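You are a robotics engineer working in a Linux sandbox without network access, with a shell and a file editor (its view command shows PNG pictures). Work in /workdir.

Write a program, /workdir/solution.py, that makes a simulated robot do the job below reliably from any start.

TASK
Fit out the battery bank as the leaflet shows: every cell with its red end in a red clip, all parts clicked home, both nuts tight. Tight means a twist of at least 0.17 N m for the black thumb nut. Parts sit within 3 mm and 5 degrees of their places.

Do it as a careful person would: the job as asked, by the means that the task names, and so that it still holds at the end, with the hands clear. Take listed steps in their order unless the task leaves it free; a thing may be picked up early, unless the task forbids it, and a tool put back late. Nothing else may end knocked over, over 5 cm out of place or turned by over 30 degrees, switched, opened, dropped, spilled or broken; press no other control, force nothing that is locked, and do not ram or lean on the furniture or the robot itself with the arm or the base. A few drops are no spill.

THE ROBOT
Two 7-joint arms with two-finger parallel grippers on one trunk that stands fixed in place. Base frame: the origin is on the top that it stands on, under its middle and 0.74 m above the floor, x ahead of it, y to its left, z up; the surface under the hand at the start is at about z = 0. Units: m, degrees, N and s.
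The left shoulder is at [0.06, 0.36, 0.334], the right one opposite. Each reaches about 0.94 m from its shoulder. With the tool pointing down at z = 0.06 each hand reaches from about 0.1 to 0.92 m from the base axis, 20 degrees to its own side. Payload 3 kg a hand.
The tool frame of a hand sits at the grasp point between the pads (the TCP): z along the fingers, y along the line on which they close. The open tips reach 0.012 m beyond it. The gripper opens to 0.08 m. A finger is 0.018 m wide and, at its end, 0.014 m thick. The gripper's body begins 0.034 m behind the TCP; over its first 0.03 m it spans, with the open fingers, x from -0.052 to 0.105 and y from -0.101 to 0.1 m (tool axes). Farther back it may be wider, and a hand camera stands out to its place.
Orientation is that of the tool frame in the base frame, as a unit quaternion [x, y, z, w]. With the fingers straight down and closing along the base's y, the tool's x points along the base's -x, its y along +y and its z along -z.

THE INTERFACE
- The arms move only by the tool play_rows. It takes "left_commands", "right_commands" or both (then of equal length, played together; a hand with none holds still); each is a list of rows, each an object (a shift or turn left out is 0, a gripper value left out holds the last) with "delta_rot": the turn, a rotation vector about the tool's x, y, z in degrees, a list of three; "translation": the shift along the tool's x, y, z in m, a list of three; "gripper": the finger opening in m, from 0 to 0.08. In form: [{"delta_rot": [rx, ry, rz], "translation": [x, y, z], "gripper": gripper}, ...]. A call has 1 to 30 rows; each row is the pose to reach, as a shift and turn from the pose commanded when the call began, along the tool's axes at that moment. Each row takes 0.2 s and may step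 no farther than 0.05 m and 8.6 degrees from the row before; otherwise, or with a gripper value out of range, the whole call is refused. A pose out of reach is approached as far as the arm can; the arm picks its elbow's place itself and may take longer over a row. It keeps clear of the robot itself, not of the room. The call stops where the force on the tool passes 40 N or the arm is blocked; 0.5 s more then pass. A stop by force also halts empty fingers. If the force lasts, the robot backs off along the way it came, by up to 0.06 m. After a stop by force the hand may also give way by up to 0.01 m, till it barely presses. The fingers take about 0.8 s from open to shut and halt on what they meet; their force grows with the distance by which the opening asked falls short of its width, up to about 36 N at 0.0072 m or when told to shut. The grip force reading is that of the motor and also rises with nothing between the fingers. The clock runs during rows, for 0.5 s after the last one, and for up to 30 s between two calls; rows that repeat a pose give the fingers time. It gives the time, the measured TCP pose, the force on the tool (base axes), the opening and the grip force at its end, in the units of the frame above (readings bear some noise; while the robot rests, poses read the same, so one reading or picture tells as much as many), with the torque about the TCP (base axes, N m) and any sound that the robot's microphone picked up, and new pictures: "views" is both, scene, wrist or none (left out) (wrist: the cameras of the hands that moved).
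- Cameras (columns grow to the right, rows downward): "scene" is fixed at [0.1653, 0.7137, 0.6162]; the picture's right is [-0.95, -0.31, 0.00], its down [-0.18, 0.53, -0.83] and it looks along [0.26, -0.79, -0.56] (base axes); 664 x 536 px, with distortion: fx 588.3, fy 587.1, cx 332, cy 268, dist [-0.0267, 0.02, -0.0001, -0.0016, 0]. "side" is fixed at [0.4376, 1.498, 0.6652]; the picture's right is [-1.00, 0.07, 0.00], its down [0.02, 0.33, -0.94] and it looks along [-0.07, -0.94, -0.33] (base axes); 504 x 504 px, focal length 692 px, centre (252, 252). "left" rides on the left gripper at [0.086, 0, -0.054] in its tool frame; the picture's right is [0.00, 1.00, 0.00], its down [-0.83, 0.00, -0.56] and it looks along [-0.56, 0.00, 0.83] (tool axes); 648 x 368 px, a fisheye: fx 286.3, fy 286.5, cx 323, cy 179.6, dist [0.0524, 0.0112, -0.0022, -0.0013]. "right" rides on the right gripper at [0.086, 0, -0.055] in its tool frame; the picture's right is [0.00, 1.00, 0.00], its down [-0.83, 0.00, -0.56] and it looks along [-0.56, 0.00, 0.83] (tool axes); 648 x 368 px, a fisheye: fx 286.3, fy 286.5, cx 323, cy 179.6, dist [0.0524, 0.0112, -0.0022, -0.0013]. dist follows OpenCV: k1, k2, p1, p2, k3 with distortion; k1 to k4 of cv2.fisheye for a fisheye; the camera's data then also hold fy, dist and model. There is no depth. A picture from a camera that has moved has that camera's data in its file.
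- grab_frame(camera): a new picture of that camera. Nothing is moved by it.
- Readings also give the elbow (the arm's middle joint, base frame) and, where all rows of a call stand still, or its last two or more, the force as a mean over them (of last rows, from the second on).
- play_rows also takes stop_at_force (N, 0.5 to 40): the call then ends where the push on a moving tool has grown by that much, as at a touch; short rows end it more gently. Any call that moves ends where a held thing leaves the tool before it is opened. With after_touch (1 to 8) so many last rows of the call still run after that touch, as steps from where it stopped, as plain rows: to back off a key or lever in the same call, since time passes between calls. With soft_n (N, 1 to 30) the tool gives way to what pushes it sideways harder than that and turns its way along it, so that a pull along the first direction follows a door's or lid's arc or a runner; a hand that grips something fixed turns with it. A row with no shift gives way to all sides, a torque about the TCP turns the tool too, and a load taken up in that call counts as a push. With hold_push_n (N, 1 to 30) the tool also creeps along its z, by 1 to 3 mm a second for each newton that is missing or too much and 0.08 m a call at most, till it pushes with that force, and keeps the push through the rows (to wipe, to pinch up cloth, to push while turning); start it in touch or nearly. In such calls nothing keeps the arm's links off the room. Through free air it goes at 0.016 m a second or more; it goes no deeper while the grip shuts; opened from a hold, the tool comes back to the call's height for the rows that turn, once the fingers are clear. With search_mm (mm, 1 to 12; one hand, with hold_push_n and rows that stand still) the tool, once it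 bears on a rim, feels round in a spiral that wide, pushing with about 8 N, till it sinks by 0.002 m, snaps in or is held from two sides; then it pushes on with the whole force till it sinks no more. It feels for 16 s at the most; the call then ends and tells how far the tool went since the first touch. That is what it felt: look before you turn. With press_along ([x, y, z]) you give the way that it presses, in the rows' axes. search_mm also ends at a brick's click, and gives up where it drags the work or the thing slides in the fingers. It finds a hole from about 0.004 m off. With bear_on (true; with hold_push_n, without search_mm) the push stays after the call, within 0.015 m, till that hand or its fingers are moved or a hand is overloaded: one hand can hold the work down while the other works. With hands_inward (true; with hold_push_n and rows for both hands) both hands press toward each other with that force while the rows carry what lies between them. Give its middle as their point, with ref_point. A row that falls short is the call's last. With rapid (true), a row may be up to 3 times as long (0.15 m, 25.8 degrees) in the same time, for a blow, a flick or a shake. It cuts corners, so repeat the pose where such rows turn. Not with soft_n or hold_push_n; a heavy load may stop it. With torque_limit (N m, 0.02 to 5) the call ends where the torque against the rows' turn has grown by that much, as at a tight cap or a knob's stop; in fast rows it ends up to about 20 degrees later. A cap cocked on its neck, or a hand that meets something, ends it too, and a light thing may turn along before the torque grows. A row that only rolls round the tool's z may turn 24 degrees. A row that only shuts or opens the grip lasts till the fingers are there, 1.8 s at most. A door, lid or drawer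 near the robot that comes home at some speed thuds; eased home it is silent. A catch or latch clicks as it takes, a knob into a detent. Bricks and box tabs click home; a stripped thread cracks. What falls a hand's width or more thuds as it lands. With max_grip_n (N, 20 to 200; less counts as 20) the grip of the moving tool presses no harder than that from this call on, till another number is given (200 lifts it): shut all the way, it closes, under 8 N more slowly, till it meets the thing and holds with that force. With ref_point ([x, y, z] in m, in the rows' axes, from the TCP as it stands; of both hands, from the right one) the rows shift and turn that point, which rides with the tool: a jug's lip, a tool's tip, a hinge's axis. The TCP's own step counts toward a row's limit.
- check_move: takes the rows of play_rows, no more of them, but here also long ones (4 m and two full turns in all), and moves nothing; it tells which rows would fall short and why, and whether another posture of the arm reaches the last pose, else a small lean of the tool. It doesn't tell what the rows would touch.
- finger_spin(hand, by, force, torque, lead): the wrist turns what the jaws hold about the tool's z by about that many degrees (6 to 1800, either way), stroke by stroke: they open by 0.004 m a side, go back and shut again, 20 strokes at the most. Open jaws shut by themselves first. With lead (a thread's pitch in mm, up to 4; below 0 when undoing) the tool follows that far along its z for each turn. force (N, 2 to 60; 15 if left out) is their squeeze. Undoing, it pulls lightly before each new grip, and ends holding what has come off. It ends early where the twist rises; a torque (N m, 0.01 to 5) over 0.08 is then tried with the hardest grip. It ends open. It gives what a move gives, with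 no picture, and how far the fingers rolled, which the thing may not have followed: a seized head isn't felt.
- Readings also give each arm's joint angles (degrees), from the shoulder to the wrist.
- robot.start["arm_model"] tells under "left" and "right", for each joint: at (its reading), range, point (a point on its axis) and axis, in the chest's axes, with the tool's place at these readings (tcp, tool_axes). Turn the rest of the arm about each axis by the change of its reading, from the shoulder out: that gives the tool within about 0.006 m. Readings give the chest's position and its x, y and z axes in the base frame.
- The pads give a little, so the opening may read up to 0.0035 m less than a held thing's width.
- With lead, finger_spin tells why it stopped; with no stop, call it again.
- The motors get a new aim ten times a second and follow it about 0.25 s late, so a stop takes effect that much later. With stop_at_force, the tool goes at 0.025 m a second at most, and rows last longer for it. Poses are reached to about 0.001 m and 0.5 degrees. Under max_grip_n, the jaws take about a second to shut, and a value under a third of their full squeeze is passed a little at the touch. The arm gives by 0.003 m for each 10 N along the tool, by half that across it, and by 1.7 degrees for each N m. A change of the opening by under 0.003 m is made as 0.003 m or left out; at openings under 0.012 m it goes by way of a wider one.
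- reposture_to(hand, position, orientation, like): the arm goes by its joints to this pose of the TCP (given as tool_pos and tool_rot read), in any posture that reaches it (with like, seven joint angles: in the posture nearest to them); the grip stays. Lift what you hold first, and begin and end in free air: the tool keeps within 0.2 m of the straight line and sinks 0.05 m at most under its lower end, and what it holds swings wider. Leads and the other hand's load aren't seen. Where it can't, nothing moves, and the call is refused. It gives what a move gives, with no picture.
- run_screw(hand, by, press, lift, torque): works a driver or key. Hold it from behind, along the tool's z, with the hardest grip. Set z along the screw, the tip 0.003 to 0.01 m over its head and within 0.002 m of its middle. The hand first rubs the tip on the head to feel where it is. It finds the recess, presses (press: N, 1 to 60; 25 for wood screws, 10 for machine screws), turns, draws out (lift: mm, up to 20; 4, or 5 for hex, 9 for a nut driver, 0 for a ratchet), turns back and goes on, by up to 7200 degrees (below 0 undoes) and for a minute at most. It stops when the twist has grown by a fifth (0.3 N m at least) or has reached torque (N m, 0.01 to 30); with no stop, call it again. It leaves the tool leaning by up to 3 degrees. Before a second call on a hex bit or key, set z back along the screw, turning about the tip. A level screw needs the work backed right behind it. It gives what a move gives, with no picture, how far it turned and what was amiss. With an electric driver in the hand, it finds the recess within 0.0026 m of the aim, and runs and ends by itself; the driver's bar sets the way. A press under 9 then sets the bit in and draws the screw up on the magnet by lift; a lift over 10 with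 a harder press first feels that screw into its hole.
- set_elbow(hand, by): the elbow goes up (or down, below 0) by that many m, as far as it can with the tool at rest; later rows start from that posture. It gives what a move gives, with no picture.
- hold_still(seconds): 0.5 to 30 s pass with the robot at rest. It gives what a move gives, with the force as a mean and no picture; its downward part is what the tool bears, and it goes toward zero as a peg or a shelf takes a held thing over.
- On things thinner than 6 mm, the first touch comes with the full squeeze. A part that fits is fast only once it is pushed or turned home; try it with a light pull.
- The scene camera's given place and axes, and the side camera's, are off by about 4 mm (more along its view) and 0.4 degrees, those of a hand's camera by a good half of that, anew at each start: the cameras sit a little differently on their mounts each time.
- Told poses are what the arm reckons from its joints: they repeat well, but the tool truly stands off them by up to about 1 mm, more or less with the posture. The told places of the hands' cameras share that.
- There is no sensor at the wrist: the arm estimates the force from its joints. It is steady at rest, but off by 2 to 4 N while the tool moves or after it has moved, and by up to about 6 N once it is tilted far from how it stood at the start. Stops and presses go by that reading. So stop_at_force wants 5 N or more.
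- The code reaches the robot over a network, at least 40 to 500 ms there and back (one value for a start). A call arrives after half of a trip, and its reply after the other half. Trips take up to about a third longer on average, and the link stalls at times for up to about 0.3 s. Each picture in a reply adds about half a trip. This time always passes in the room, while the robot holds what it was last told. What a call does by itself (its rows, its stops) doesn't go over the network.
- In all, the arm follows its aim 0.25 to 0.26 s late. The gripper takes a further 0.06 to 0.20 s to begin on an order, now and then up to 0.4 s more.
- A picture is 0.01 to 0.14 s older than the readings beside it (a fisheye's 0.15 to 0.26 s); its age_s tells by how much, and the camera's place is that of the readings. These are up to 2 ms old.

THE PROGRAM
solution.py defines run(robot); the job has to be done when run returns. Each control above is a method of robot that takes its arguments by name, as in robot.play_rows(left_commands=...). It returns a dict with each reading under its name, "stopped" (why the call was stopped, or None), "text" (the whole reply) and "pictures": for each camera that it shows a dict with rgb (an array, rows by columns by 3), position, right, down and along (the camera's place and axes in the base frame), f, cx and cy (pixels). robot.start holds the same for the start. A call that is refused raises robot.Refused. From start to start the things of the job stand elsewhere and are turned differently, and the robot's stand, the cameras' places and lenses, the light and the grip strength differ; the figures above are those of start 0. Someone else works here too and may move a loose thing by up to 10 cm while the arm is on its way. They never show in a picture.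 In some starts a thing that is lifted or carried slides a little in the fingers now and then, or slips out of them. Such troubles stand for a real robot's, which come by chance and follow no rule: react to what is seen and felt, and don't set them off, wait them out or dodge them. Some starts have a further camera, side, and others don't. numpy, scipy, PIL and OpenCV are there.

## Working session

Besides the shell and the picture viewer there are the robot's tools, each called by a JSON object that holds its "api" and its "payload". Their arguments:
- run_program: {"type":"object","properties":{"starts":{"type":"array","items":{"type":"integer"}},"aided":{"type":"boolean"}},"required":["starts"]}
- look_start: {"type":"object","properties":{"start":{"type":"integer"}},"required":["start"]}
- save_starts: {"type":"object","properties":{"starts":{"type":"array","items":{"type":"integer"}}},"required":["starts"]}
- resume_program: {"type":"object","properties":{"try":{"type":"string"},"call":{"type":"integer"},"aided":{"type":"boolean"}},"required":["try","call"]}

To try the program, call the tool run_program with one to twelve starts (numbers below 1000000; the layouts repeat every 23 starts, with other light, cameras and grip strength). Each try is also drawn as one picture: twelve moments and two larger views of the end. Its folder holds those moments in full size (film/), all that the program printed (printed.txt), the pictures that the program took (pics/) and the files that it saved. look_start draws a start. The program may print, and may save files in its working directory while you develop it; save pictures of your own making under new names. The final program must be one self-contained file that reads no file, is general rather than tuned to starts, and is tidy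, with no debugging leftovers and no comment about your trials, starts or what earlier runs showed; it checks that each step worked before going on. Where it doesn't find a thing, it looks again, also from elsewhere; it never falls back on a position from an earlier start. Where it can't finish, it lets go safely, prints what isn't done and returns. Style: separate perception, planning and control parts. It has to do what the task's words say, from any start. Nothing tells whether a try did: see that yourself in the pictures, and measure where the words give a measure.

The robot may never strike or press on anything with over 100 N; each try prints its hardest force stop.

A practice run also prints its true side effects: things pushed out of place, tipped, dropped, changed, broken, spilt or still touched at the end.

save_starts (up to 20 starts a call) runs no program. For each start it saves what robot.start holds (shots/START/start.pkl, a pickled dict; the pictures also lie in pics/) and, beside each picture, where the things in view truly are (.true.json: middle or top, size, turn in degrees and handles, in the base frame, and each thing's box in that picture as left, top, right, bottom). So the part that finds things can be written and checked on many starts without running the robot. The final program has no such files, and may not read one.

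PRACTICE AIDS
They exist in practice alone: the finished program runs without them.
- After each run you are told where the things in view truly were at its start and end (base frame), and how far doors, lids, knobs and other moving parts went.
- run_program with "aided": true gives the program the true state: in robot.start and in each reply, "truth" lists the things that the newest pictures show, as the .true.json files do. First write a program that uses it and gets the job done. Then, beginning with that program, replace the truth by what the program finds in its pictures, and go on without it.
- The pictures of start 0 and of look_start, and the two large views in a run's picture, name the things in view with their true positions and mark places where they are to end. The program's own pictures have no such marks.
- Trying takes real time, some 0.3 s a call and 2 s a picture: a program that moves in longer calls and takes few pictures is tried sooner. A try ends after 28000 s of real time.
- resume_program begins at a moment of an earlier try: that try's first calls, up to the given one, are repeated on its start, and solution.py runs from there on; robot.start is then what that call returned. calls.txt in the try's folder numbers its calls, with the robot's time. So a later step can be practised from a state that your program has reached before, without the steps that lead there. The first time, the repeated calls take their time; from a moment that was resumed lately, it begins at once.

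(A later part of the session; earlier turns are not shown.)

```bash
cd /workdir; cat src/42_clearance.py src/44_routes.py src/49_viewpoints.py src/40_kinematics.py
```

```text
FINGER_REACH = 0.012
FULL_OPENING = 0.08
# The hand in its tool frame (mm): x, y and z spans, and the room that each piece wants round it.
# The fingers' pieces are given for one finger, with y from its pad.
HAND_PIECES = (((-19, 19), (-101, 101), (-60, -34), 4), ((-24, 24), (-101, 101), (-96, -55), 4),
               ((-54, -20), (-20, 20), (-88, -37), 4), ((72, 110), (-18, 18), (-82, -42), 4),
               ((20, 80), (-10, 10), (-100, -60), 4))
FINGER_PIECES = (((-9, 9), (0, 14), (-7, 12), 0), ((-9, 9), (2, 20), (-15, -7), 0.5),
                 ((-10.5, 10.5), (2, 26), (-34, -15), 0.5))
# The gaps that the robot keeps: between links, from a hand to its own arm or a column, and from a hand to the other arm.
LINK_GUARD, OWN_GUARD, OTHER_GUARD = 0.022, 0.020, 0.028
# The camera pole between the arms (base frame, mm).
POLE = [box_mm(np.eye(4), (-48, 48), (-48, 48), (0, 90)), box_mm(np.eye(4), (-112, 72), (-38, 38), (80, 115)),
        box_mm(shift(z=0.1) @ turn(EY, -12), (-28, 28), (-28, 28), (0, 560))]


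def hand_boxes(opening, grown=True):
    """The hand's boxes in its tool frame for one or many openings, as a rule grown by the room that they want."""
    spans = np.array([piece[:3] for piece in HAND_PIECES + FINGER_PIECES * 2], float) * MM
    room = np.array([piece[3] for piece in HAND_PIECES + FINGER_PIECES * 2]) * MM * grown
    side = np.repeat([0, 1, -1], [len(HAND_PIECES), len(FINGER_PIECES), len(FINGER_PIECES)])
    boxes = np.zeros(np.shape(opening) + (len(spans), 5, 3))
    boxes[..., :3, :] = np.eye(3)
    boxes[..., 3, :] = spans.mean(2)
    boxes[..., 3, 1] = side * (boxes[..., 3, 1] + np.asarray(opening)[..., None] / 2)
    boxes[..., 4, :] = np.diff(spans)[..., 0] / 2 + room[:, None]
    return boxes


def placed(boxes, frames):
    """Boxes (m, 5, 3) or (n, m, 5, 3) carried by frames (n, 4, 4)."""
    boxes = np.broadcast_to(boxes, (len(frames),) + np.shape(boxes)[-3:])
    out = boxes @ frames[:, None, :3, :3].swapaxes(-1, -2)
    out[..., 3, :] += frames[:, None, :3, 3]
    out[..., 4, :] = boxes[..., 4, :]
    return out


def point_gaps(points, boxes):
    """The distance from each point (..., 3) to each box (m, 5, 3); below 0 inside it."""
    axes = boxes[:, :3].reshape(-1, 3)
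    local = (points @ axes.T).reshape(points.shape[:-1] + (len(boxes), 3))
    over = np.abs(local - np.einsum("mij,mj->mi", boxes[:, :3], boxes[:, 3])) - boxes[:, 4]
    return np.sqrt((np.maximum(over, 0) ** 2).sum(-1)) + np.minimum(over.max(-1), 0)


def box_gaps(a, b):
    """For pairs of boxes: the widest gap along any separating axis; below 0 where they overlap."""
    R = a[:, :3] @ b[:, :3].swapaxes(1, 2)
    size = np.abs(R)
    t = np.einsum("nij,nj->ni", a[:, :3], b[:, 3] - a[:, 3])
    ha, hb = a[:, 4], b[:, 4]
    faces_a = np.abs(t) - ha - np.einsum("nij,nj->ni", size, hb)
    faces_b = np.abs(np.einsum("nij,ni->nj", R, t)) - hb - np.einsum("nij,ni->nj", size, ha)
    p, q = [1, 2, 0], [2, 0, 1]
    edges = (np.abs(t[:, q, None] * R[:, p] - t[:, p, None] * R[:, q])
             - ha[:, p, None] * size[:, q] - ha[:, q, None] * size[:, p]
             - hb[:, None, p] * size[:, :, q] - hb[:, None, q] * size[:, :, p])
    length = np.sqrt(np.maximum(1 - R ** 2, 0))
    edges = np.where(length > 0.05, edges / np.maximum(length, 0.05), -1)
    return np.maximum(np.maximum(faces_a.max(1), faces_b.max(1)), edges.max((1, 2)))


def least_gaps(movers, fixed, enough=0.03):
    """For each set of boxes (n, k, 5, 3): its least gap to any fixed box, up to the gap that is enough."""
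    gaps = np.full(len(movers), enough)
    if len(fixed) and len(movers):
        reach, middle = np.linalg.norm(movers[..., 4, :], axis=-1), movers[..., 3, :].mean((0, 1))
        fixed = fixed[point_gaps(middle, fixed) < (np.linalg.norm(movers[..., 3, :] - middle, axis=-1) + reach).max() + enough]
        row, piece, other = np.nonzero(point_gaps(movers[..., 3, :], fixed) - reach[..., None] < enough)
        np.minimum.at(gaps, row, box_gaps(movers[row, piece], fixed[other]))
    return gaps


def floor_gaps(movers):
    """For each set of boxes: the height of its lowest corner."""
    return (movers[..., 3, 2] - (np.abs(movers[..., :3, 2]) * movers[..., 4, :]).sum(-1)).min(-1)


def ball_gaps(movers, centres, radii):
    """For each set of boxes (n, k, 5, 3): its least gap to balls (m, 3) or to its own balls (n, m, 3)."""
    local = (centres[..., None, :, :] - movers[..., 3:4, :]) @ movers[..., :3, :].swapaxes(-1, -2)
    over = np.maximum(np.abs(local) - movers[..., 4:5, :], 0)
    return (np.sqrt((over ** 2).sum(-1)) - radii).min((1, 2))


def foot_boxes(model):
    under = frame(model.shoulder * [1, 1, 0])
    return [box_mm(under, (-155, 20), (-96, 96), (0, 22)), box_mm(under, (0, 60), (-62, 62), (0, 22))]


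class Space:
    """What one arm has to keep clear of: boxes, its own column and the balls of the other arm.

    Room beyond the guards that the robot keeps anyway counts several times over.
    """

    LINK_ROOM = 0.008
    hand_guard = OWN_GUARD
    MOVING = ArmModel.LINK >= 2
    COLUMN = (ArmModel.LINK <= 1) & (ArmModel.BALLS[:, 3] < -100)
    TRUNK, FOREARM = ArmModel.LINK <= 2, ArmModel.LINK >= 5
    BEHIND_WRIST = (ArmModel.LINK <= 4) | ((ArmModel.LINK == 5) & (ArmModel.BALLS[:, 3] < -60))

    def __init__(self, model, boxes, balls=np.zeros((0, 4))):
        self.model = model
        self.balls = np.r_[np.c_[model.forward(READY)[1][0], model.RADIUS][self.COLUMN], balls]
        self.other_balls = balls
        self.boxes = np.array(list(boxes) + POLE + foot_boxes(model))
        tops = self.boxes[:, 3, 2] + (np.abs(self.boxes[:, :3, 2]) * self.boxes[:, 4]).sum(1)
        self.tall = self.boxes[tops > 0.045]

    def beside(self, model, joints, load):
        """This space with another arm standing in it; load is that arm's boxes in its tool frame."""
        tools, balls = model.forward(joints)
        space = Space(self.model, list(placed(load, tools)[0]) + foot_boxes(model), np.c_[balls[0], model.RADIUS])
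        space.balls[-len(model.RADIUS):, 3] += (OTHER_GUARD - OWN_GUARD) * ~self.COLUMN
        space.boxes, space.tall = np.r_[self.boxes, space.boxes], np.r_[self.tall, space.tall]
        return space

    def tight(self):
        """This space without the margin on the robot's own guard, for slow straight moves that may fall short."""
        space = copy.copy(self)
        space.hand_guard = OWN_GUARD - 0.005
        return space

    def hand_room(self, tools, load, enough=0.03):
        """The clearance of a hand's boxes (in its tool frame) at each of the tool frames."""
        movers = placed(load, tools)
        room = np.minimum(least_gaps(movers, self.boxes, enough), floor_gaps(movers))
        return np.minimum(room, 2 * (ball_gaps(movers, self.balls[:, :3], self.balls[:, 3]) - self.hand_guard))

    def link_room(self, joints, load):
        """The clearance of the arm's links, and of the hand from the arm itself, for each posture."""
        tools, balls = self.model.forward(joints)
        radius = self.model.RADIUS
        centres, size = balls[:, self.MOVING], radius[self.MOVING]
        room = (np.minimum(point_gaps(centres, self.tall).min(2), centres[..., 2] - 0.045) - size).min(1) - self.LINK_ROOM
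        apart = np.linalg.norm(balls[:, self.TRUNK, None] - balls[:, None, self.FOREARM], axis=-1)
        gaps = (apart - radius[self.TRUNK, None] - radius[self.FOREARM]).min((1, 2))
        if len(self.other_balls):
            apart = np.linalg.norm(centres[:, :, None] - self.other_balls[:, :3], axis=-1)
            gaps = np.minimum(gaps, (apart - size[:, None] - self.other_balls[:, 3]).min((1, 2)))
        own = ball_gaps(placed(load, tools), balls[:, self.BEHIND_WRIST], radius[self.BEHIND_WRIST])
        return np.min([room, 4 * (gaps - LINK_GUARD), 2 * (own - self.hand_guard)], 0)

    def room(self, joints, load):
        return np.minimum(self.link_room(joints, load), self.hand_room(self.model.forward(joints)[0], load))


def surroundings(board, leaflet):
    """The boxes of the walls, of the things nearby and of the leaflet, or of all the room that it may stand in."""
    half = LEAFLET_WIDTH / 2 + 5
    boxes = [box_mm(board, *zone) for zone in KEEP_OUT]
    if leaflet is None:
        stand = board @ shift(0.225, -0.05) @ turn(EY, LEAFLET_LEAN)
        return boxes + [box_mm(stand, (-3, 160), (-half - 110, half + 110), (0, LEAFLET_HEIGHT + 4))]
    return boxes + [box_mm(leaflet, (0, 160), (-half, half), (0, 6)),
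                    box_mm(leaflet @ turn(EY, LEAFLET_LEAN), (-3, 14), (-half, half), (0, LEAFLET_HEIGHT + 4))]


# How far the hand may move for one degree of each joint (m), and the seconds that a degree costs.
LEVERS = np.radians([0.7, 0.7, 0.5, 0.5, 0.25, 0.25, 0.13])
PACE = np.array([1.0, 1.0, 1.0, 1.0, 0.7, 0.7, 0.6]) / 25


def effort(a, b):
    """A measure of how long the arm takes from one posture to another."""
    steps = np.abs(np.subtract(b, a)) * PACE
    return steps.max(-1) + 0.15 * steps.sum(-1)


class Router:
    """Finds a way through free air as postures to be passed on straight lines in joint space."""

    def __init__(self, space, load, start, goal, room, random):
        self.space, self.load, self.ends, self.room = space, load, np.array([start, goal]), room
        self.end_room = space.room(self.ends, load) - 0.002
        self.random = random

    def free(self, joints):
        """Whether all these postures have room; near its ends a way may have as little as they have."""
        away = np.abs(joints[:, None] - self.ends) @ LEVERS
        wanted = np.minimum((self.end_room + 0.08 * away).min(1), self.room)
        return (self.space.room(joints, self.load) >= wanted).all()

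    def clear(self, a, b):
        line = np.linspace(a, b, int(np.abs(b - a) @ LEVERS / 0.025) + 3)[1:]
        return self.free(line[len(line) // 2 % 7::7]) and self.free(line)

    def route(self, straight=True):
        start, goal = self.ends
        way = [start, goal] if straight and self.clear(start, goal) else self.over_one() or self.grown()
        return way and self.hops(way)

    def over_one(self):
        """A way over one posture, drawn from the middle of the straight way toward the ready posture."""
        start, goal = self.ends
        middles = start + (goal - start) * self.random.random((60, 1))
        pull = self.random.random((60, 1)) * np.array([0.3, 1, 1, 1, 0.7, 0.7, 0])
        middles += (READY - middles) * pull + self.random.normal(size=(60, 7)) * 12
        middles = middles[self.space.model.spare(middles) > 6]
        middles = middles[self.space.room(middles, self.load) > 1.5 * self.room]
        for middle in sorted(middles, key=lambda q: effort(start, q) + effort(q, goal))[:25]:
            if self.clear(start, middle) and self.clear(middle, goal):
                return [start, middle, goal]
        return None

    def grown(self):
        """A way found by two random trees that grow toward each other."""
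        trees = [[[self.ends[0]]], [[self.ends[1]]]]
        low, high = self.space.model.limits.T

        def grow(tree, target, limit):
            branch = min(tree, key=lambda way: effort(way[-1], target))
            tip = branch[-1] + (target - branch[-1]) * min(1, limit / (effort(branch[-1], target) + 1e-9))
            if not self.clear(branch[-1], tip):
                return None
            tree.append(branch + [tip])
            return tree[-1]

        for attempt in range(400):
            side = attempt % 2
            centre = READY if attempt % 3 == 0 else trees[side][self.random.integers(len(trees[side]))][-1]
            target = np.clip(centre + self.random.normal(size=7) * 35, low + 6, high - 6)
            mine = grow(trees[side], target, np.exp(self.random.uniform(-1.6, 1)))
            other = mine and grow(trees[1 - side], mine[-1], np.inf)
            if other:
                return self.shortened((mine + other[-2::-1])[::1 - 2 * side])
        return None

    def shortened(self, way):
        kept, at = [way[0]], 0
        while at < len(way) - 1:
            at = next(k for k in range(len(way) - 1, at, -1) if k == at + 1 or self.clear(way[at], way[k]))
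            kept.append(way[at])
        return kept

    def hops(self, way):
        """The way's postures after the first, with more put in where the tool would swing wide or dip."""
        hops = []
        for a, b in zip(way, way[1:]):
            points = self.space.model.forward(np.linspace(a, b, 13))[0][:, :3, 3]
            swing = np.linalg.norm(points - np.linspace(points[0], points[-1], 13), axis=1).max()
            if swing > 0.15 or points[:, 2].min() < points[[0, -1], 2].min() - 0.03:
                hops += self.hops([a, (a + b) / 2, b])
            else:
                hops.append(b)
        return hops


# ======================================================================================
# Planning: where to look from
# ======================================================================================

def in_sight(target, eyes, boxes, balls, width=0.012):
    """Whether a target is in free sight of each eye, past boxes and balls."""
    shares = np.geomspace(0.12, 0.9, 12)[:, None]
    points = target + (eyes[:, None] - target) * shares
    free = (point_gaps(points, boxes).min(2) > width * shares[:, 0]).all(1)
    if len(balls):
        free &= (np.linalg.norm(points[:, :, None] - balls[:, :3], axis=-1) - balls[:, 3]).min((1, 2)) > width
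    return free


def viewpoint(space, mount, load, joints, target, distance, rise, earlier, random):
    """A posture from which a hand camera sees the target, unlike the earlier cameras; with its cost.

    distance (m) and rise (degrees) tell how far off and how high above the target the camera should be.
    """
    count = 500
    bearing = random.uniform(0, 2 * np.pi, count)
    rises = np.radians(np.clip(rise + random.normal(size=count) * 11, 28, 89))
    toward = np.c_[np.cos(bearing) * np.cos(rises), np.sin(bearing) * np.cos(rises), np.sin(rises)]
    stretch = np.exp(np.abs(random.normal(size=count)) * 0.4)
    eyes = target + toward * (distance * stretch)[:, None]
    askew = random.uniform(-1, 1, (count, 2)) * [11, 24]
    across = unit(np.cross(random.normal(size=(count, 3)), toward))
    cameras = np.tile(np.eye(4), (count, 1, 1))
    cameras[:, :3, :3] = (np.stack([across, np.cross(across, toward), -toward], 2)
                          @ Rotation.from_euler("xy", askew - [3, 0], degrees=True).as_matrix())
    cameras[:, :3, 3] = eyes
    tools = cameras @ inv(mount)
    costs = 5 * np.log(stretch) + ((np.degrees(rises) - rise) / 16) ** 2 + (lean_of(tools) / 60) ** 2
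    for camera in earlier:
        apart = np.degrees(np.arccos(np.clip(toward @ unit(camera[:3, 3] - target), -1, 1)))
        rolled = np.degrees(np.arccos(np.clip(cameras[:, :3, 0] @ camera[:3, 0], -1, 1)))
        costs += 5 * np.maximum(1 - apart / (1.5 * (90 - rise) + 5), 0) + np.maximum(1 - rolled / 90, 0)
    usable = (space.hand_room(tools, load) > 0.022) & in_sight(target, eyes, space.boxes, space.balls)
    found = []
    for k in [k for k in np.argsort(costs) if usable[k]]:
        postures = space.model.postures(tools[k], 4, 8)
        postures = postures[postures[:, 3] > 42]
        trouble = 0.45 * effort(joints, postures) + 0.15 * effort(READY, postures)
        found += [(costs[k] + trouble[i], postures[i], k) for i in np.argsort(trouble)[:7:3]]
        if len(found) > 150:
            break
    for cost, posture, k in sorted(found, key=lambda f: f[0]):
        own = np.c_[space.model.forward(posture)[1][0], space.model.RADIUS][ArmModel.LINK < 6]
        if space.link_room(posture, load)[0] > 0.02 and in_sight(target, eyes[k:k + 1], space.boxes, own)[0]:
            return cost, posture
    return np.inf, None
# ======================================================================================
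# Planning: the arm and its clearance
# ======================================================================================

def spin(axis, angles):
    """Rotation matrices about the x (0) or z (2) axis for an array of angles in degrees."""
    a = np.radians(angles)
    i, j = (axis + 1) % 3, (axis + 2) % 3
    R = np.zeros(np.shape(a) + (3, 3))
    R[..., axis, axis] = 1
    R[..., i, i] = R[..., j, j] = np.cos(a)
    R[..., j, i] = np.sin(a)
    R[..., i, j] = -R[..., j, i]
    return R


# The posture in which an idle arm waits.
READY = np.array([0.0, -45, 0, 135, 0, 90, 0])


class ArmModel:
    """Kinematics and bulk of one arm. The left arm is the mirror image of the right one."""

    # Per joint: offset, twist and rise (modified Denavit-Hartenberg), sign and zero of the reading.
    JOINTS = ((0, 0, 0, 1, 0), (0, -90, 0, 1, 0), (0, 90, 0.316, 1, 0), (0.0825, 90, 0, -1, 0),
              (-0.0825, -90, 0.384, 1, 0), (0, 90, 0, -1, 180), (0.088, 90, 0, 1, 45))
    TOOL = shift(z=0.207) @ turn(EZ, 135)
    # The sixth joint's reading at which the hand's flange comes too near the forearm.
    WRIST_FOLD = -13
    # Balls that enclose the links: link, x, y, z, radius (mm). Link 0 is the foot.
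    BALLS = np.array([
        (0, 6, 0, -287, 65), (0, 5, 0, -242, 66), (0, 6, 0, -217, 64), (0, -70, 0, -290, 72),
        (1, 0, 0, -180, 62), (1, 0, 0, -135, 62), (1, 0, -22, -95, 60), (1, 0, -50, -50, 58),
        (1, 0, -72, 0, 59), (1, 0, -25, 0, 60),
        (2, 0, 0, 25, 60), (2, 0, 0, 72, 59), (2, 0, -50, 50, 58), (2, 0, -95, 22, 60),
        (2, 0, -135, 0, 60), (2, 0, -178, 0, 60),
        (3, 0, 0, -100, 60), (3, 10, 10, -58, 60), (3, 48, 38, -25, 58), (3, 82, 58, 0, 57),
        (3, 82, 20, 0, 58),
        (4, 0, 0, 20, 58), (4, 0, 0, 58, 57), (4, -35, 25, 38, 58), (4, -72, 58, 10, 60),
        (4, -82, 100, 0, 60),
        (5, 0, 0, -240, 58), (5, 0, 12, -200, 58), (5, 0, 50, -160, 44), (5, 0, 75, -122, 36),
        (5, 0, 87, -85, 34), (5, 0, 88, -48, 40), (5, 0, 82, 0, 50), (5, 0, 40, 0, 52),
        (6, 0, 0, 0, 52), (6, 45, 10, 5, 52), (6, 88, 42, 0, 50), (6, 88, 0, 0, 50),
        (6, 88, -35, 0, 48),
        (7, 0, 0, 75, 48), (7, 45, 45, 85, 34)], float)
    LINK = BALLS[:, 0].astype(int)
    RADIUS = BALLS[:, 4] * MM

    def __init__(self, start, hand):
        model = start["arm_model"][hand]
        self.limits = np.array(model["range"], float)
        self.limits[5, 0] = max(self.limits[5, 0], self.WRIST_FOLD)
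        self.shoulder = np.array(start["chest position"]) + model["point"][0]
        self.mirror = np.array([1.0, -1.0 if hand == "left" else 1.0, 1.0])

    def forward(self, joints):
        """Tool frames (n, 4, 4) and ball centres (n, m, 3) for rows of joint angles."""
        joints = np.atleast_2d(joints)
        R = np.tile(np.eye(3), (len(joints), 1, 1))
        p = np.zeros((len(joints), 3))
        links = [(R, p)]
        for i, (offset, lean, rise, sign, zero) in enumerate(self.JOINTS):
            R = R @ spin(0, lean)
            p = p + R @ np.array([offset, 0, rise])
            R = R @ spin(2, sign * joints[:, i] + zero)
            links.append((R, p))
        balls = np.stack([links[k][1] + links[k][0] @ (ball[1:4] * MM)
                          for k, ball in zip(self.LINK, self.BALLS)], 1)
        tools = np.tile(np.eye(4), (len(joints), 1, 1))
        tools[:, :3, :3] = R @ self.TOOL[:3, :3] * np.outer(self.mirror, self.mirror)
        tools[:, :3, 3] = (p + R @ self.TOOL[:3, 3]) * self.mirror + self.shoulder
        return tools, balls * self.mirror + self.shoulder

    def tool(self, joints):
        return self.forward(joints)[0][0]

    def spare(self, joints):
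        """Degrees left to the nearest joint limit."""
        return np.minimum(joints - self.limits[:, 0], self.limits[:, 1] - joints).min(-1)

    def postures(self, tool, step=3.0, spare=3.0):
        """All postures that reach a tool frame, solved in closed form for a range of wrist rolls."""
        mirrored = frame((tool[:3, 3] - self.shoulder) * self.mirror,
                         tool[:3, :3] * np.outer(self.mirror, self.mirror)) @ inv(self.TOOL)
        q7 = np.arange(self.limits[6, 0] + spare, self.limits[6, 1] - spare, step)
        R = mirrored[:3, :3] @ spin(2, -(q7 + 45))
        wrist = mirrored[:3, 3] - self.JOINTS[6][0] * R[:, :, 0]
        R6 = R @ spin(0, -90)
        upper, lower = complex(-0.0825, -0.316), complex(-0.0825, 0.384)
        cosine = (abs(upper) ** 2 + abs(lower) ** 2 - (wrist ** 2).sum(1)) / (2 * abs(upper * lower))
        q4 = np.degrees(np.angle(lower / upper) % (2 * np.pi) - np.arccos(np.clip(cosine, -1, 1)))
        back = upper * np.exp(1j * np.radians(q4)) - lower
        seen = -np.einsum("nij,ni->nj", R6, wrist)
        sine = seen[:, 2] / (back.real + 1e-12)
        good = np.tile((abs(cosine) < 1) & (abs(sine) < 1), 2)
        q5 = np.degrees(np.arcsin(np.clip(sine, -1, 1)))
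        q5 = np.r_[q5, 180 - q5][good]
        q4, q7, back, seen, R6 = (np.concatenate([v, v])[good] for v in (q4, q7, back, seen, R6))
        t6 = np.degrees(np.arctan2(back.imag, back.real * np.cos(np.radians(q5)))
                        - np.arctan2(seen[:, 1], seen[:, 0]))
        R3 = R6 @ spin(2, -t6) @ spin(0, -90) @ spin(2, -q5) @ spin(0, 90) @ spin(2, q4) @ spin(0, -90)
        q1 = np.degrees(np.arctan2(R3[:, 1, 2], R3[:, 0, 2]))
        q2 = np.degrees(np.arccos(np.clip(R3[:, 2, 2], -1, 1)))
        q3 = np.degrees(np.arctan2(R3[:, 2, 1], -R3[:, 2, 0]))
        joints = np.r_[np.c_[q1, q2, q3, q4, q5, 180 - t6, q7],
                       np.c_[q1 + 180, -q2, q3 + 180, q4, q5, 180 - t6, q7]]
        joints = (joints - self.limits[:, 0]) % 360 + self.limits[:, 0]
        return joints[self.spare(joints) >= spare]

    def follow(self, joints, tools):
        """The joints along a row of tool frames, moving as little as can be; None if they do not get there."""
        path = []
        for tool in tools:
            for _ in range(6):
                frames = self.forward(joints + np.r_[np.zeros((1, 7)), np.eye(7) * 0.01])[0]
                error = untwist(inv(frames[0]) @ tool)
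                if np.abs(error).max() < 3e-4:
                    break
                steps = inv(frames[0]) @ frames[1:]
                jacobian = np.c_[steps[:, :3, 3], steps[:, 2, 1], steps[:, 0, 2], steps[:, 1, 0]].T / 0.01
                joints = joints + np.clip(np.linalg.lstsq(jacobian, error, rcond=None)[0], -15, 15)
            else:
                return None
            path.append(joints)
```

```bash
cd /workdir; cat src/22_parts.py src/46_grasps.py src/10_geometry.py; cat dev/probe.py
```

```text
# ======================================================================================
# The things of the job (mm). A part's frame is upright when the part is in its place; the
# board's frame lies on the bench under the middle of the six cells, with the fuses toward -x.
# ======================================================================================

class Kind:
    """A kind of part: its shape, its colour and the turns that leave it the same.

    Each pinch is a closing axis with the middle and size of the box whose two faces the pads may touch;
    a makeshift pinch serves only to pick the part up from a tight place.
    The sketch is a few plain solids about the part's middle that stand for it in a first search.
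    """

    def __init__(self, name, solids, colour, pinches=None, twins=(np.eye(4),), sketch=None, makeshift=()):
        self.name, self.colour, self.twins, self.makeshift = name, colour, np.array(twins), makeshift
        self.shape = Shape(solids)
        bodies = [s for s in solids if s.tag == "body"]
        self.pinches = pinches or [(axis, s.middle / MM, s.size / MM) for s in bodies for axis in (0, 1)]
        self.middle = (np.min([s.low for s in bodies], 0) + np.max([s.high for s in bodies], 0)) / 2
        self.sketch = sketch or [block((0, 0, 0), bodies[0].size / MM)]
        self.size = np.ptp(np.concatenate([s.corners for s in self.sketch]), axis=0)
        self.radius = np.linalg.norm(self.shape.corners - self.middle, axis=1).max()
        self.pinned = any(s.tag == "pin" for s in solids)
        self.colours = {colour} | {s.colour for s in solids if s.tag == "body" and s.colour}


def turns_about(axis, count):
    return [turn(axis, 360 * k / count) for k in range(count)]


def pins(*rows):
    return [block((x, y, -5), (a, b, 10), "pin", colour="metal") for x, y, a, b in rows]


def prints(height, *rows, colour="other"):
    return [block((x, y, height), (a, b, 0.1), "print", colour=colour) for x, y, a, b in rows]


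def socket(size, *holes):
    return Shape([block((0, 0, -6), (*size, 12), "socket"), *prints(0, *holes)], spacing=1)


def fuse(colour):
    return Kind(colour + " fuse", [block((0, 0, 11), (29, 9, 22), rounding=0.5),
                                   *pins((-8.5, 0, 8.3, 1.5), (8.5, 0, 8.3, 1.5))],
                colour, twins=turns_about(EZ, 2), makeshift=[(2, (0, 0, 6), (14, 1.5, 32))])


def relay(colour):
    return Kind(colour + " relay", [block((0, 0, 13), (28, 28, 26), rounding=0.5),
                                    *pins((4, -8, 6.4, 1.4), (4, 8, 6.4, 1.4), (-8, 0, 1.4, 6.4)),
                                    *prints(26, (-8.5, 0, 5.3, 23))],
                colour)


CELL = Kind("cell", [rod((0, 7.75, 0), 21.2, 54, 1, rounding=0.9), rod((0, -27, 0), 21.2, 15.5, 1, rounding=0.9, colour="red")],
            "teal", [(0, (0, 0, 0), (21.2, 66, 2)), (1, (0, 0, 0), (13, 69.5, 13))], turns_about(EY, 24),
            [rod((0, 7.75, 0), 21.2, 54, 1, sides=8), rod((0, -27, 0), 21.2, 15.5, 1, sides=8, colour="red")])
COVER = Kind("cover", [block((0, 0, 12.5), (12.6, 59.5, 19), rounding=1.8), block((0, 0, 1.5), (104, 212, 3), "clear")],
             "orange", [(0, (0, 0, 12.5), (12.6, 18, 19)), (1, (0, 0, 12.5), (12.6, 59.5, 19))], turns_about(EZ, 2))
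NUT = Kind("nut", [rod((0, 0, 10.2), 23.6, 10.4), rod((0, 0, 2.5), 11, 5, tag="hub"),
                   rod((0, 0, 15.4), 9.9, 0.1, tag="print", colour="other")],
           "black", [(0, (0, 0, 10.2), (23.6, 2, 10.4)), (2, (0, 0, 7.7), (11, 11, 15.4))], turns_about(EZ, 12),
           [rod((0, 0, 0), 23.6, 10.4, sides=8)])
METER = Kind("volt meter", [block((0, 0, 9), (26, 48, 18), rounding=0.8), *pins((4, -11, 4, 12), (-4, 11, 4, 4)),
                            *prints(18, (2.9, 0, 14.2, 40.4), colour="white")], "white")
CHARGER = Kind("charging module", [block((0, 0, 10), (26, 40, 20), rounding=0.8), *pins((4, 9, 4, 12), (-4, -9, 4, 4)),
                                   *prints(20, (3.9, -9.3, 7.8, 14.8), (3.9, 9.3, 7.8, 14.8))], "green")
LINK = Kind("isolator link", [block((0, 0, 6), (30, 16, 12), rounding=1), block((0, 0, 21), (26, 12, 18), rounding=3),
                              *pins((-8, 0, 4, 4), (8, 0, 4, 4))],
            "red", twins=turns_about(EZ, 2), sketch=[block((0, 0, 0), (28, 14, 29.5))],
            makeshift=[(2, (0, 0, 10), (14, 4, 40))])

SOCKET_TOP = 26.5
FUSE_SOCKET = socket((37.5, 18), (-8.5, 0, 11.5, 5.2), (8.5, 0, 11.5, 5.2))
RELAY_SOCKET = socket((34, 34), (4, -8, 10, 5), (4, 8, 10, 5), (-8, 0, 5, 10))
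# Plug-in parts in the leaflet's order, each with its socket's middle and shape.
SOCKETS = {relay("black"): ((32, -137.8), RELAY_SOCKET), relay("purple"): ((32, -186.6), RELAY_SOCKET),
           METER: ((-26, -162), socket((30, 54), (4, -11, 7.5, 16), (-4, 11, 7.7, 7.7))),
           CHARGER: ((-86, -162), socket((30, 46), (4, 9, 7.5, 15.5), (-4, -9, 7.5, 7.5))),
           fuse("yellow"): ((-86, 80), FUSE_SOCKET), fuse("green"): ((-86, 50), FUSE_SOCKET),
           fuse("orange"): ((-86, 20), FUSE_SOCKET), fuse("blue"): ((-86, -10), FUSE_SOCKET),
           LINK: ((-86, -64), socket((37.5, 24), (-8, 0, 7.5, 7.5), (8, 0, 7.5, 7.5)))}
CELL_PLACES = [(x, y) for y in (-40, 40) for x in (-36, 0, 36)]
STUDS = [(0, -94), (0, 94)]
# All steps in the leaflet's order: kind and place.
STEPS = ([(CELL, (x, y, 29)) for x, y in CELL_PLACES] + [(COVER, (0, 0, 48))]
         + [(NUT, (x, y, 51)) for x, y in STUDS] + [(kind, (x, y, SOCKET_TOP)) for kind, ((x, y), _) in SOCKETS.items()])

BOARD_TOP = 15.0
BOARD = Shape([block((-30, -53.5, BOARD_TOP / 2), (188, 330, BOARD_TOP), "plate")]
              + [block((x, y, SOCKET_TOP - 6), shape.solids[0].size / MM, "socket") for (x, y), shape in SOCKETS.values()]
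              + [block((0, y + side * 24.5, 25), (101, 6, 19), "clip") for y in (-40, 40) for side in (-1, 1)]
              + [block((0, y + side * 37.5, 28), (82, 4, 24), "clip") for y in (-40, 40) for side in (-1, 1)]
              + [rod((x, y, 32), 13, 32, tag="post", sides=12) for x, y in STUDS]
              + [rod((x, y, 57), 6, 18, tag="post", sides=12) for x, y in STUDS], spacing=4)
# The white marks between the clips: x, y, and whether the mark is a plus.
MARKS = [(x, y, plus) for x in (-36, 0, 36) for y, plus in ((51, False), (29, True), (-29, False), (-51, True))]

# The fittings beside the board, and the zones round it that the arms stay out of.
FITTINGS = Shape([block((14.5, 192.5, 3.5), (241, 95, 7), "rack"), block((17.5, -318.5, 8.5), (255, 133, 17), "stand")]
                 + [block((14.5, 193 + side * 24, 13), (225, 6, 12), "pegs") for side in (-1, 1)], spacing=4)
WORK_AREA = ((-370, 390), (-582, 345))
TALLEST_PART = 36
KEEP_OUT = [((402, 900), (-900, 1500), (0, 1500)), ((-700, 900), (-900, -590), (0, 1500)),
            ((-108, 188), (297, 1500), (0, 95)), ((230, 410), (355, 1500), (0, 310)), ((-900, -375), (-600, 1500), (-20, 1))]
# The leaflet's frame lies at the middle of its foot, with x toward its back.
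LEAFLET_WIDTH, LEAFLET_HEIGHT, LEAFLET_LEAN = 425, 308, 20
# ======================================================================================
# Planning: grasps
# ======================================================================================

class Grasps:
    """Ways to pinch a part: tool frames in the part's frame, with the width and the weakness of each."""

    # How far the fingertips reach over the faces, and how far beside their middle (mm).
    BITES = (4, 5.5, 7.5, 10, 13, 17)
    ASIDES = (0, -3, 3, -6, 6, -13, 13, -22, 22)

    def __init__(self, frames, widths, costs):
        self.frames, self.widths, self.costs = np.reshape(frames, (-1, 4, 4)), np.array(widths), np.array(costs)

    def __getitem__(self, chosen):
        return Grasps(self.frames[chosen], self.widths[chosen], self.costs[chosen])

    def turned(self, twins):
        """These grasps on the part turned in each of the ways that leave it the same."""
        return Grasps(twins[:, None] @ self.frames, np.tile(self.widths, len(twins)), np.tile(self.costs, len(twins)))

    @staticmethod
    @functools.cache
    def of(kind):
        rows = []
        for pinch in (*kind.pinches, *kind.makeshift):
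            axis, middle, size = pinch
            half, closing = np.array(size) / 2, np.eye(3)[axis]
            makeshift = any(pinch is other for other in kind.makeshift)
            for angle, side, aside in itertools.product(range(0, 360, 15), (1, -1), Grasps.ASIDES):
                ahead = turn(closing, angle)[:3, :3] @ np.roll(closing, 1)
                across = np.cross(closing, ahead)
                if abs(aside) > max(np.abs(across) @ half - 7, 0):
                    continue
                ends = (np.array([-half, half]) - aside * across) / np.where(np.abs(ahead) < 1e-9, 1e-9, ahead)
                enter, leave = ends.min(0).max(), ends.max(0).min()
                for bite in Grasps.BITES:
                    if enter < leave and bite <= leave - enter + 7:
                        point = middle + aside * across + (enter + bite - FINGER_REACH / MM) * ahead
                        ideal = min(13, leave - enter + 3)
                        cost = abs(aside) / 12 + 0.12 * abs(bite - ideal) + 0.45 * max(min(7, ideal) - bite, 0) + 2 * makeshift
                        rows.append((aimed(point * MM, ahead, side * closing), size[axis] * MM, cost))
        grasps = Grasps(*zip(*rows))
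        hands = placed(hand_boxes(grasps.widths + 0.001), grasps.frames)
        grasps = grasps[least_gaps(hands, np.array(kind.shape.boxes(np.eye(4))), 0.001) > 0]
        return grasps.turned(kind.twins[:max(len(kind.twins) // 2, 1)])


def swept(boxes, length):
    """The room that a hand's boxes take while it backs away along its z."""
    boxes = boxes.copy()
    boxes[..., 3, 2] -= length / 2
    boxes[..., 4, 2] += length / 2
    return boxes


def loaded(kind, grasp, width):
    """The boxes of a hand and of the part that it holds, in the tool frame."""
    return np.r_[hand_boxes(width), kind.shape.boxes(inv(grasp))]


def lean_of(tools):
    """The degrees by which tools lean from pointing straight down."""
    return np.degrees(np.arccos(np.clip(-tools[..., 2, 2], -1, 1)))


def bearing_of(T):
    """A key that is the same for frames that are turned alike."""
    return tuple(np.round(T[:3, 1:3].ravel() * 12 + 0.1).astype(int))
# ======================================================================================
# Geometry
# ======================================================================================

MM = 0.001
EX, EY, EZ = np.eye(3)


def unit(v):
    v = np.asarray(v, float)
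    return v / (np.linalg.norm(v, axis=-1, keepdims=True) + 1e-12)


def frame(position=(0, 0, 0), rotation=None):
    """A rigid transform as a 4 x 4 matrix."""
    T = np.eye(4)
    T[:3, 3] = position
    if rotation is not None:
        T[:3, :3] = rotation
    return T


def shift(x=0.0, y=0.0, z=0.0):
    return frame((x, y, z))


def turn(axis, degrees):
    return twist(np.r_[0, 0, 0, unit(axis) * np.radians(degrees)])


def twist(v):
    """The transform of a shift v[:3] and a rotation vector v[3:]."""
    return frame(v[:3], cv2.Rodrigues(np.asarray(v[3:6], float))[0])


def untwist(T):
    return np.r_[T[:3, 3], Rotation.from_matrix(T[:3, :3]).as_rotvec()]


def inv(T):
    return frame(-T[:3, 3] @ T[:3, :3], T[:3, :3].T)


def apply(T, points):
    return np.asarray(points, float) @ T[:3, :3].T + T[:3, 3]


def moved(T, offset):
    """T shifted along the axes of the frame that it is given in."""
    return frame(T[:3, 3] + offset, T[:3, :3])


def aimed(position, z, y):
    """The frame with the z axis given and its y axis as near to y as can be."""
    z = unit(z)
    x = unit(np.cross(y, z))
    return frame(position, np.c_[x, np.cross(z, x), z])


def gap(A, B):
    """The distance (m) and the angle (degrees) between two frames."""
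    d = untwist(inv(A) @ B)
    return np.linalg.norm(d[:3]), np.degrees(np.linalg.norm(d[3:]))


# ---- practice tracer ----
import sys, traceback
np.set_printoptions(precision=1, suppress=True, linewidth=200)
_LOG=open('log.txt','w',buffering=1); _S=dict(n=0,t=0,truth=[],crew=None,pics=0); _REC=[]; _VIEWS={}
def log(*a): print(*a,file=_LOG)
def _B(p):
    b=_S['crew'].bench; return (apply(inv(b.board),p) if b else np.array(p))*1000
class _Proxy:
    def __init__(s,r): s.r=r; s.start=r.start; s.Refused=r.Refused
    def __getattr__(s,name):
        f=getattr(s.r,name)
        def g(**k):
            h=k.get('hand') or k.get('camera') or ('left' if 'left_commands' in k else 'right')
            try: r=f(**k)
            except s.Refused as e:
                _S['n']+=1; log('  #%d REFUSED'%_S['n'],name,h,e,np.round(k.get('like',[]))); raise
            _S['n']+=1
            if name=='grab_frame': _S['truth']=r.get('truth',[]); _S['pics']+=1; return r
            _S['t']=r['time']
            if _S['t']>CAP: raise SystemError('time cap')
            o={a:b for a,b in k.items() if a in('stop_at_force','hold_push_n','search_mm','by')}
            rows=k.get(h+'_commands')
            if rows: o['n']=len(rows); o['d']=np.array(rows[-1]['translation'])*1000; 
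            if rows and 'gripper' in rows[0]: o={'grip':round(rows[0]['gripper']*1000,1)}
            x={a:(b.split('): ')[-1][:70] if a=='stopped' else b) for a,b in r.items() if not a.startswith(('left','right','chest','stop' + 's so','stopped in')) and a not in('text','pictures','truth','time') and b}
            if name!='grab_frame' or x: log('  #%d %.0f'%(_S['n'],r['time']),name[:4],h[0],o or '','p',_B(r[h+'_tool_pos']),'f',np.array(r[h+'_ft_force']),'w %.1f'%(r[h+'_width']*1000),np.round(r[h+'_joint angles']).astype(int) if name[:4]=='repo' else '',x or '')
            return r
        return g
def _wrap(owner,name,after):
    f=owner[name] if isinstance(owner,dict) else getattr(owner,name)
    def g(*a,**k):
        t=time.process_time(); r=f(*a,**k); after(r,time.process_time()-t,*a); return r
    if isinstance(owner,dict): owner[name]=g
    else: setattr(owner,name,g)
_NAMES={'cell':'battery cell','cover':'cell cover','nut':'black thumb nut'}
def _err(kind,pose):
    lo=np.min([s.low for s in kind.shape.solids],0); hi=np.max([s.high for s in kind.shape.solids],0); c=apply(pose,(lo+hi)/2)
    m=[t for t in _S['truth'] if t['name']==_NAMES.get(kind.name,kind.name)]
    if not m: return ''
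    t=min(m,key=lambda t:np.linalg.norm(c-t['centre']))
    return 'err %s tilt %.0f/%d'%((c-t['centre'])*1000,np.degrees(np.arccos(np.clip(pose[2,2],-1,1))),t['tilt'])
def _tw(T): return untwist(T)*[1000,1000,1000,57.3,57.3,57.3]
def _look(v,t,crew,arm):
    _S['view']=v; v.call=_S['n']; _VIEWS[v.call]=v_meta=dict(hand=v.hand,pose=v.pose,told=None,hands=np.float32(v.hands),balls=np.float32(v.balls),boxes=np.float32(v.boxes),tones=v.tones,tool=arm.pose,truth=_S['truth'])
_wrap(Crew,'look',_look)
def _insp(r,t,f,thing):
    log('inspect',thing.kind.name,_B(thing.spot),'->',r and '%s %s cr %.2f lead %.0f flat %d %s'%(r.kind.name,_B(r.spot),r.credence,r.lead,r.flat,_err(r.kind,r.pose)),'%.1fs'%t,'view',max(_VIEWS))
_wrap(Finder,'inspect',_insp)
def _ident(r,t,b,colour,spot,views,thorough):
    if thorough: _REC.append(('identify',colour,spot,[v.call for v in views],r and (r.kind.name,r.pose)))
_wrap(Bench,'identify',_ident)
def _held(r,t,kind,view,tool,grasp,rnd):
    r,q=r; _REC.append(('held',kind.name,view.call,tool,grasp,r)); log('held',kind.name,'view',view.call,_tw(inv(tool)@r@grasp),'q %.2f'%q,_err(kind,r),'%.1fs'%t)
_wrap(globals(),'fit_held',_held)
def _sock(r,t,view,shape,place,hiding): log('socket',r*1000)
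_wrap(globals(),'socket_shift',_sock)
def _shifted(r,t,view,shape,pose,spread):
    kind=next((k for k,_ in STEPS if k.shape is shape),None)
    if kind: _REC.append(('last',kind.name,view.call,pose,r[0])); log('last look',kind.name,'view',view.call,(r[0]-pose)[:3,3]*1000,'q %.2f'%r[1],_err(kind,r[0]))
_wrap(globals(),'fit_shifted',_shifted)
def _plan(r,t,p,starts,*a):
    log('plan',p.kind.name,len(starts),r[0] and [(h.hand[0],round(h.width*1000),h.opening and round(h.opening*1000),h.tool is not None and round(float(lean_of(h.tool)))) for h in r[0]],'%.1fs'%t)
_wrap(Planner,'plan',_plan)
def _drag(r,t,p,thing,*a): log('drag',r and (r[0].hand,lean_of(r[0].tool).round(),r[0].opening,r[0].path[-1].round(),r[1]*1000),'%.1fs'%t)
_wrap(globals(),'drag_of',_drag)
def _anew(r,t,*a):
    if not r: log('taking anew: none')
_wrap(Planner,'taking_anew',_anew)
_SEEN={}
def _inpl(r,t,view,kind,place):
    if view.call in _SEEN: return
    _SEEN[view.call]=r; pose,(seen,)=refine([view],kind.shape,place,(4,3,2,1.5),near_pose(place,[0.002]*3+[0.05]*3),slack=SLACK)
    _REC.append(('seen',kind.name,view.call,place,pose)); log('confirm',kind.name,'view',view.call,r,_tw(inv(place)@pose),'q %.2f'%agreement(view,kind.shape,seen),_err(kind,place))
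_wrap(globals(),'shows_in_place',_inpl)
def _state(tag):
    c=_S['crew']; b=c.bench
    _REC.append(('state',tag,_S['n'],dict(board=b.board,leaflet=b.leaflet,cal={h:(np.eye(4),np.zeros(3),a.mount) for h,a in c.arms.items()},joints={h:a.joints for h,a in c.arms.items()},
        loose=[(t.kind.name,t.pose,t.credence,t.inspected) for t in b.loose],seated=[(t.kind.name,t.pose) for t in b.seated])))
    pickle.dump((_VIEWS,_REC),open('rec.pkl','wb'))
def _bear(r,t,f):
    log('bearings',f.bench.board[:3,3]*1000,'%.0fs'%t,[(x.kind.name,tuple(_B(x.spot).round().astype(int).tolist()),round(float(x.credence),1)) for x in f.bench.loose])
_wrap(Finder,'take_bearings',_bear)
_init=Crew.__init__
def _ci(s,r): _S['crew']=s; _init(s,r)
Crew.__init__=_ci
_see=Fitter.see_through; _OUT=[]
def _st(f):
    k=_S['step']=_S.get('step',-1)+1
    if k not in DO: return
    log('=== step',k,f.kind.name,'call',_S['n'],'t %.0f'%_S['t']); _state(k); t0=_S['t']
    try: _see(f)
    except Exception as e:
        if not GO_ON or isinstance(e,SystemError): raise
        if not isinstance(e,(Trouble,Impasse)): traceback.print_exc(limit=-2,file=sys.stdout); log(traceback.format_exc())
        print(e); _OUT.append('%d:FAIL'%k)
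        for a in f.crew.arms.values():
            if a.part: a.grip(0.06); a.part=a.hold=None
    else: _OUT.append('%d:%.0f'%(k,_S['t']-t0))
Fitter.see_through=_st
_rec=Fitter.recover
def _rc(f): log('TROUBLE',sys.exc_info()[1]); _state('trouble'); _rec(f)
Fitter.recover=_rc
_run=run
def run(robot):
    try: _run(_Proxy(robot))
    except Exception: traceback.print_exc(limit=-3,file=sys.stdout); log(traceback.format_exc())
    if _S['crew'].bench: _state('end')
    print(' '.join(_OUT),'| t %.0f pics %d cpu %.0f'%(_S['t'],_S['pics'],time.process_time()))
```

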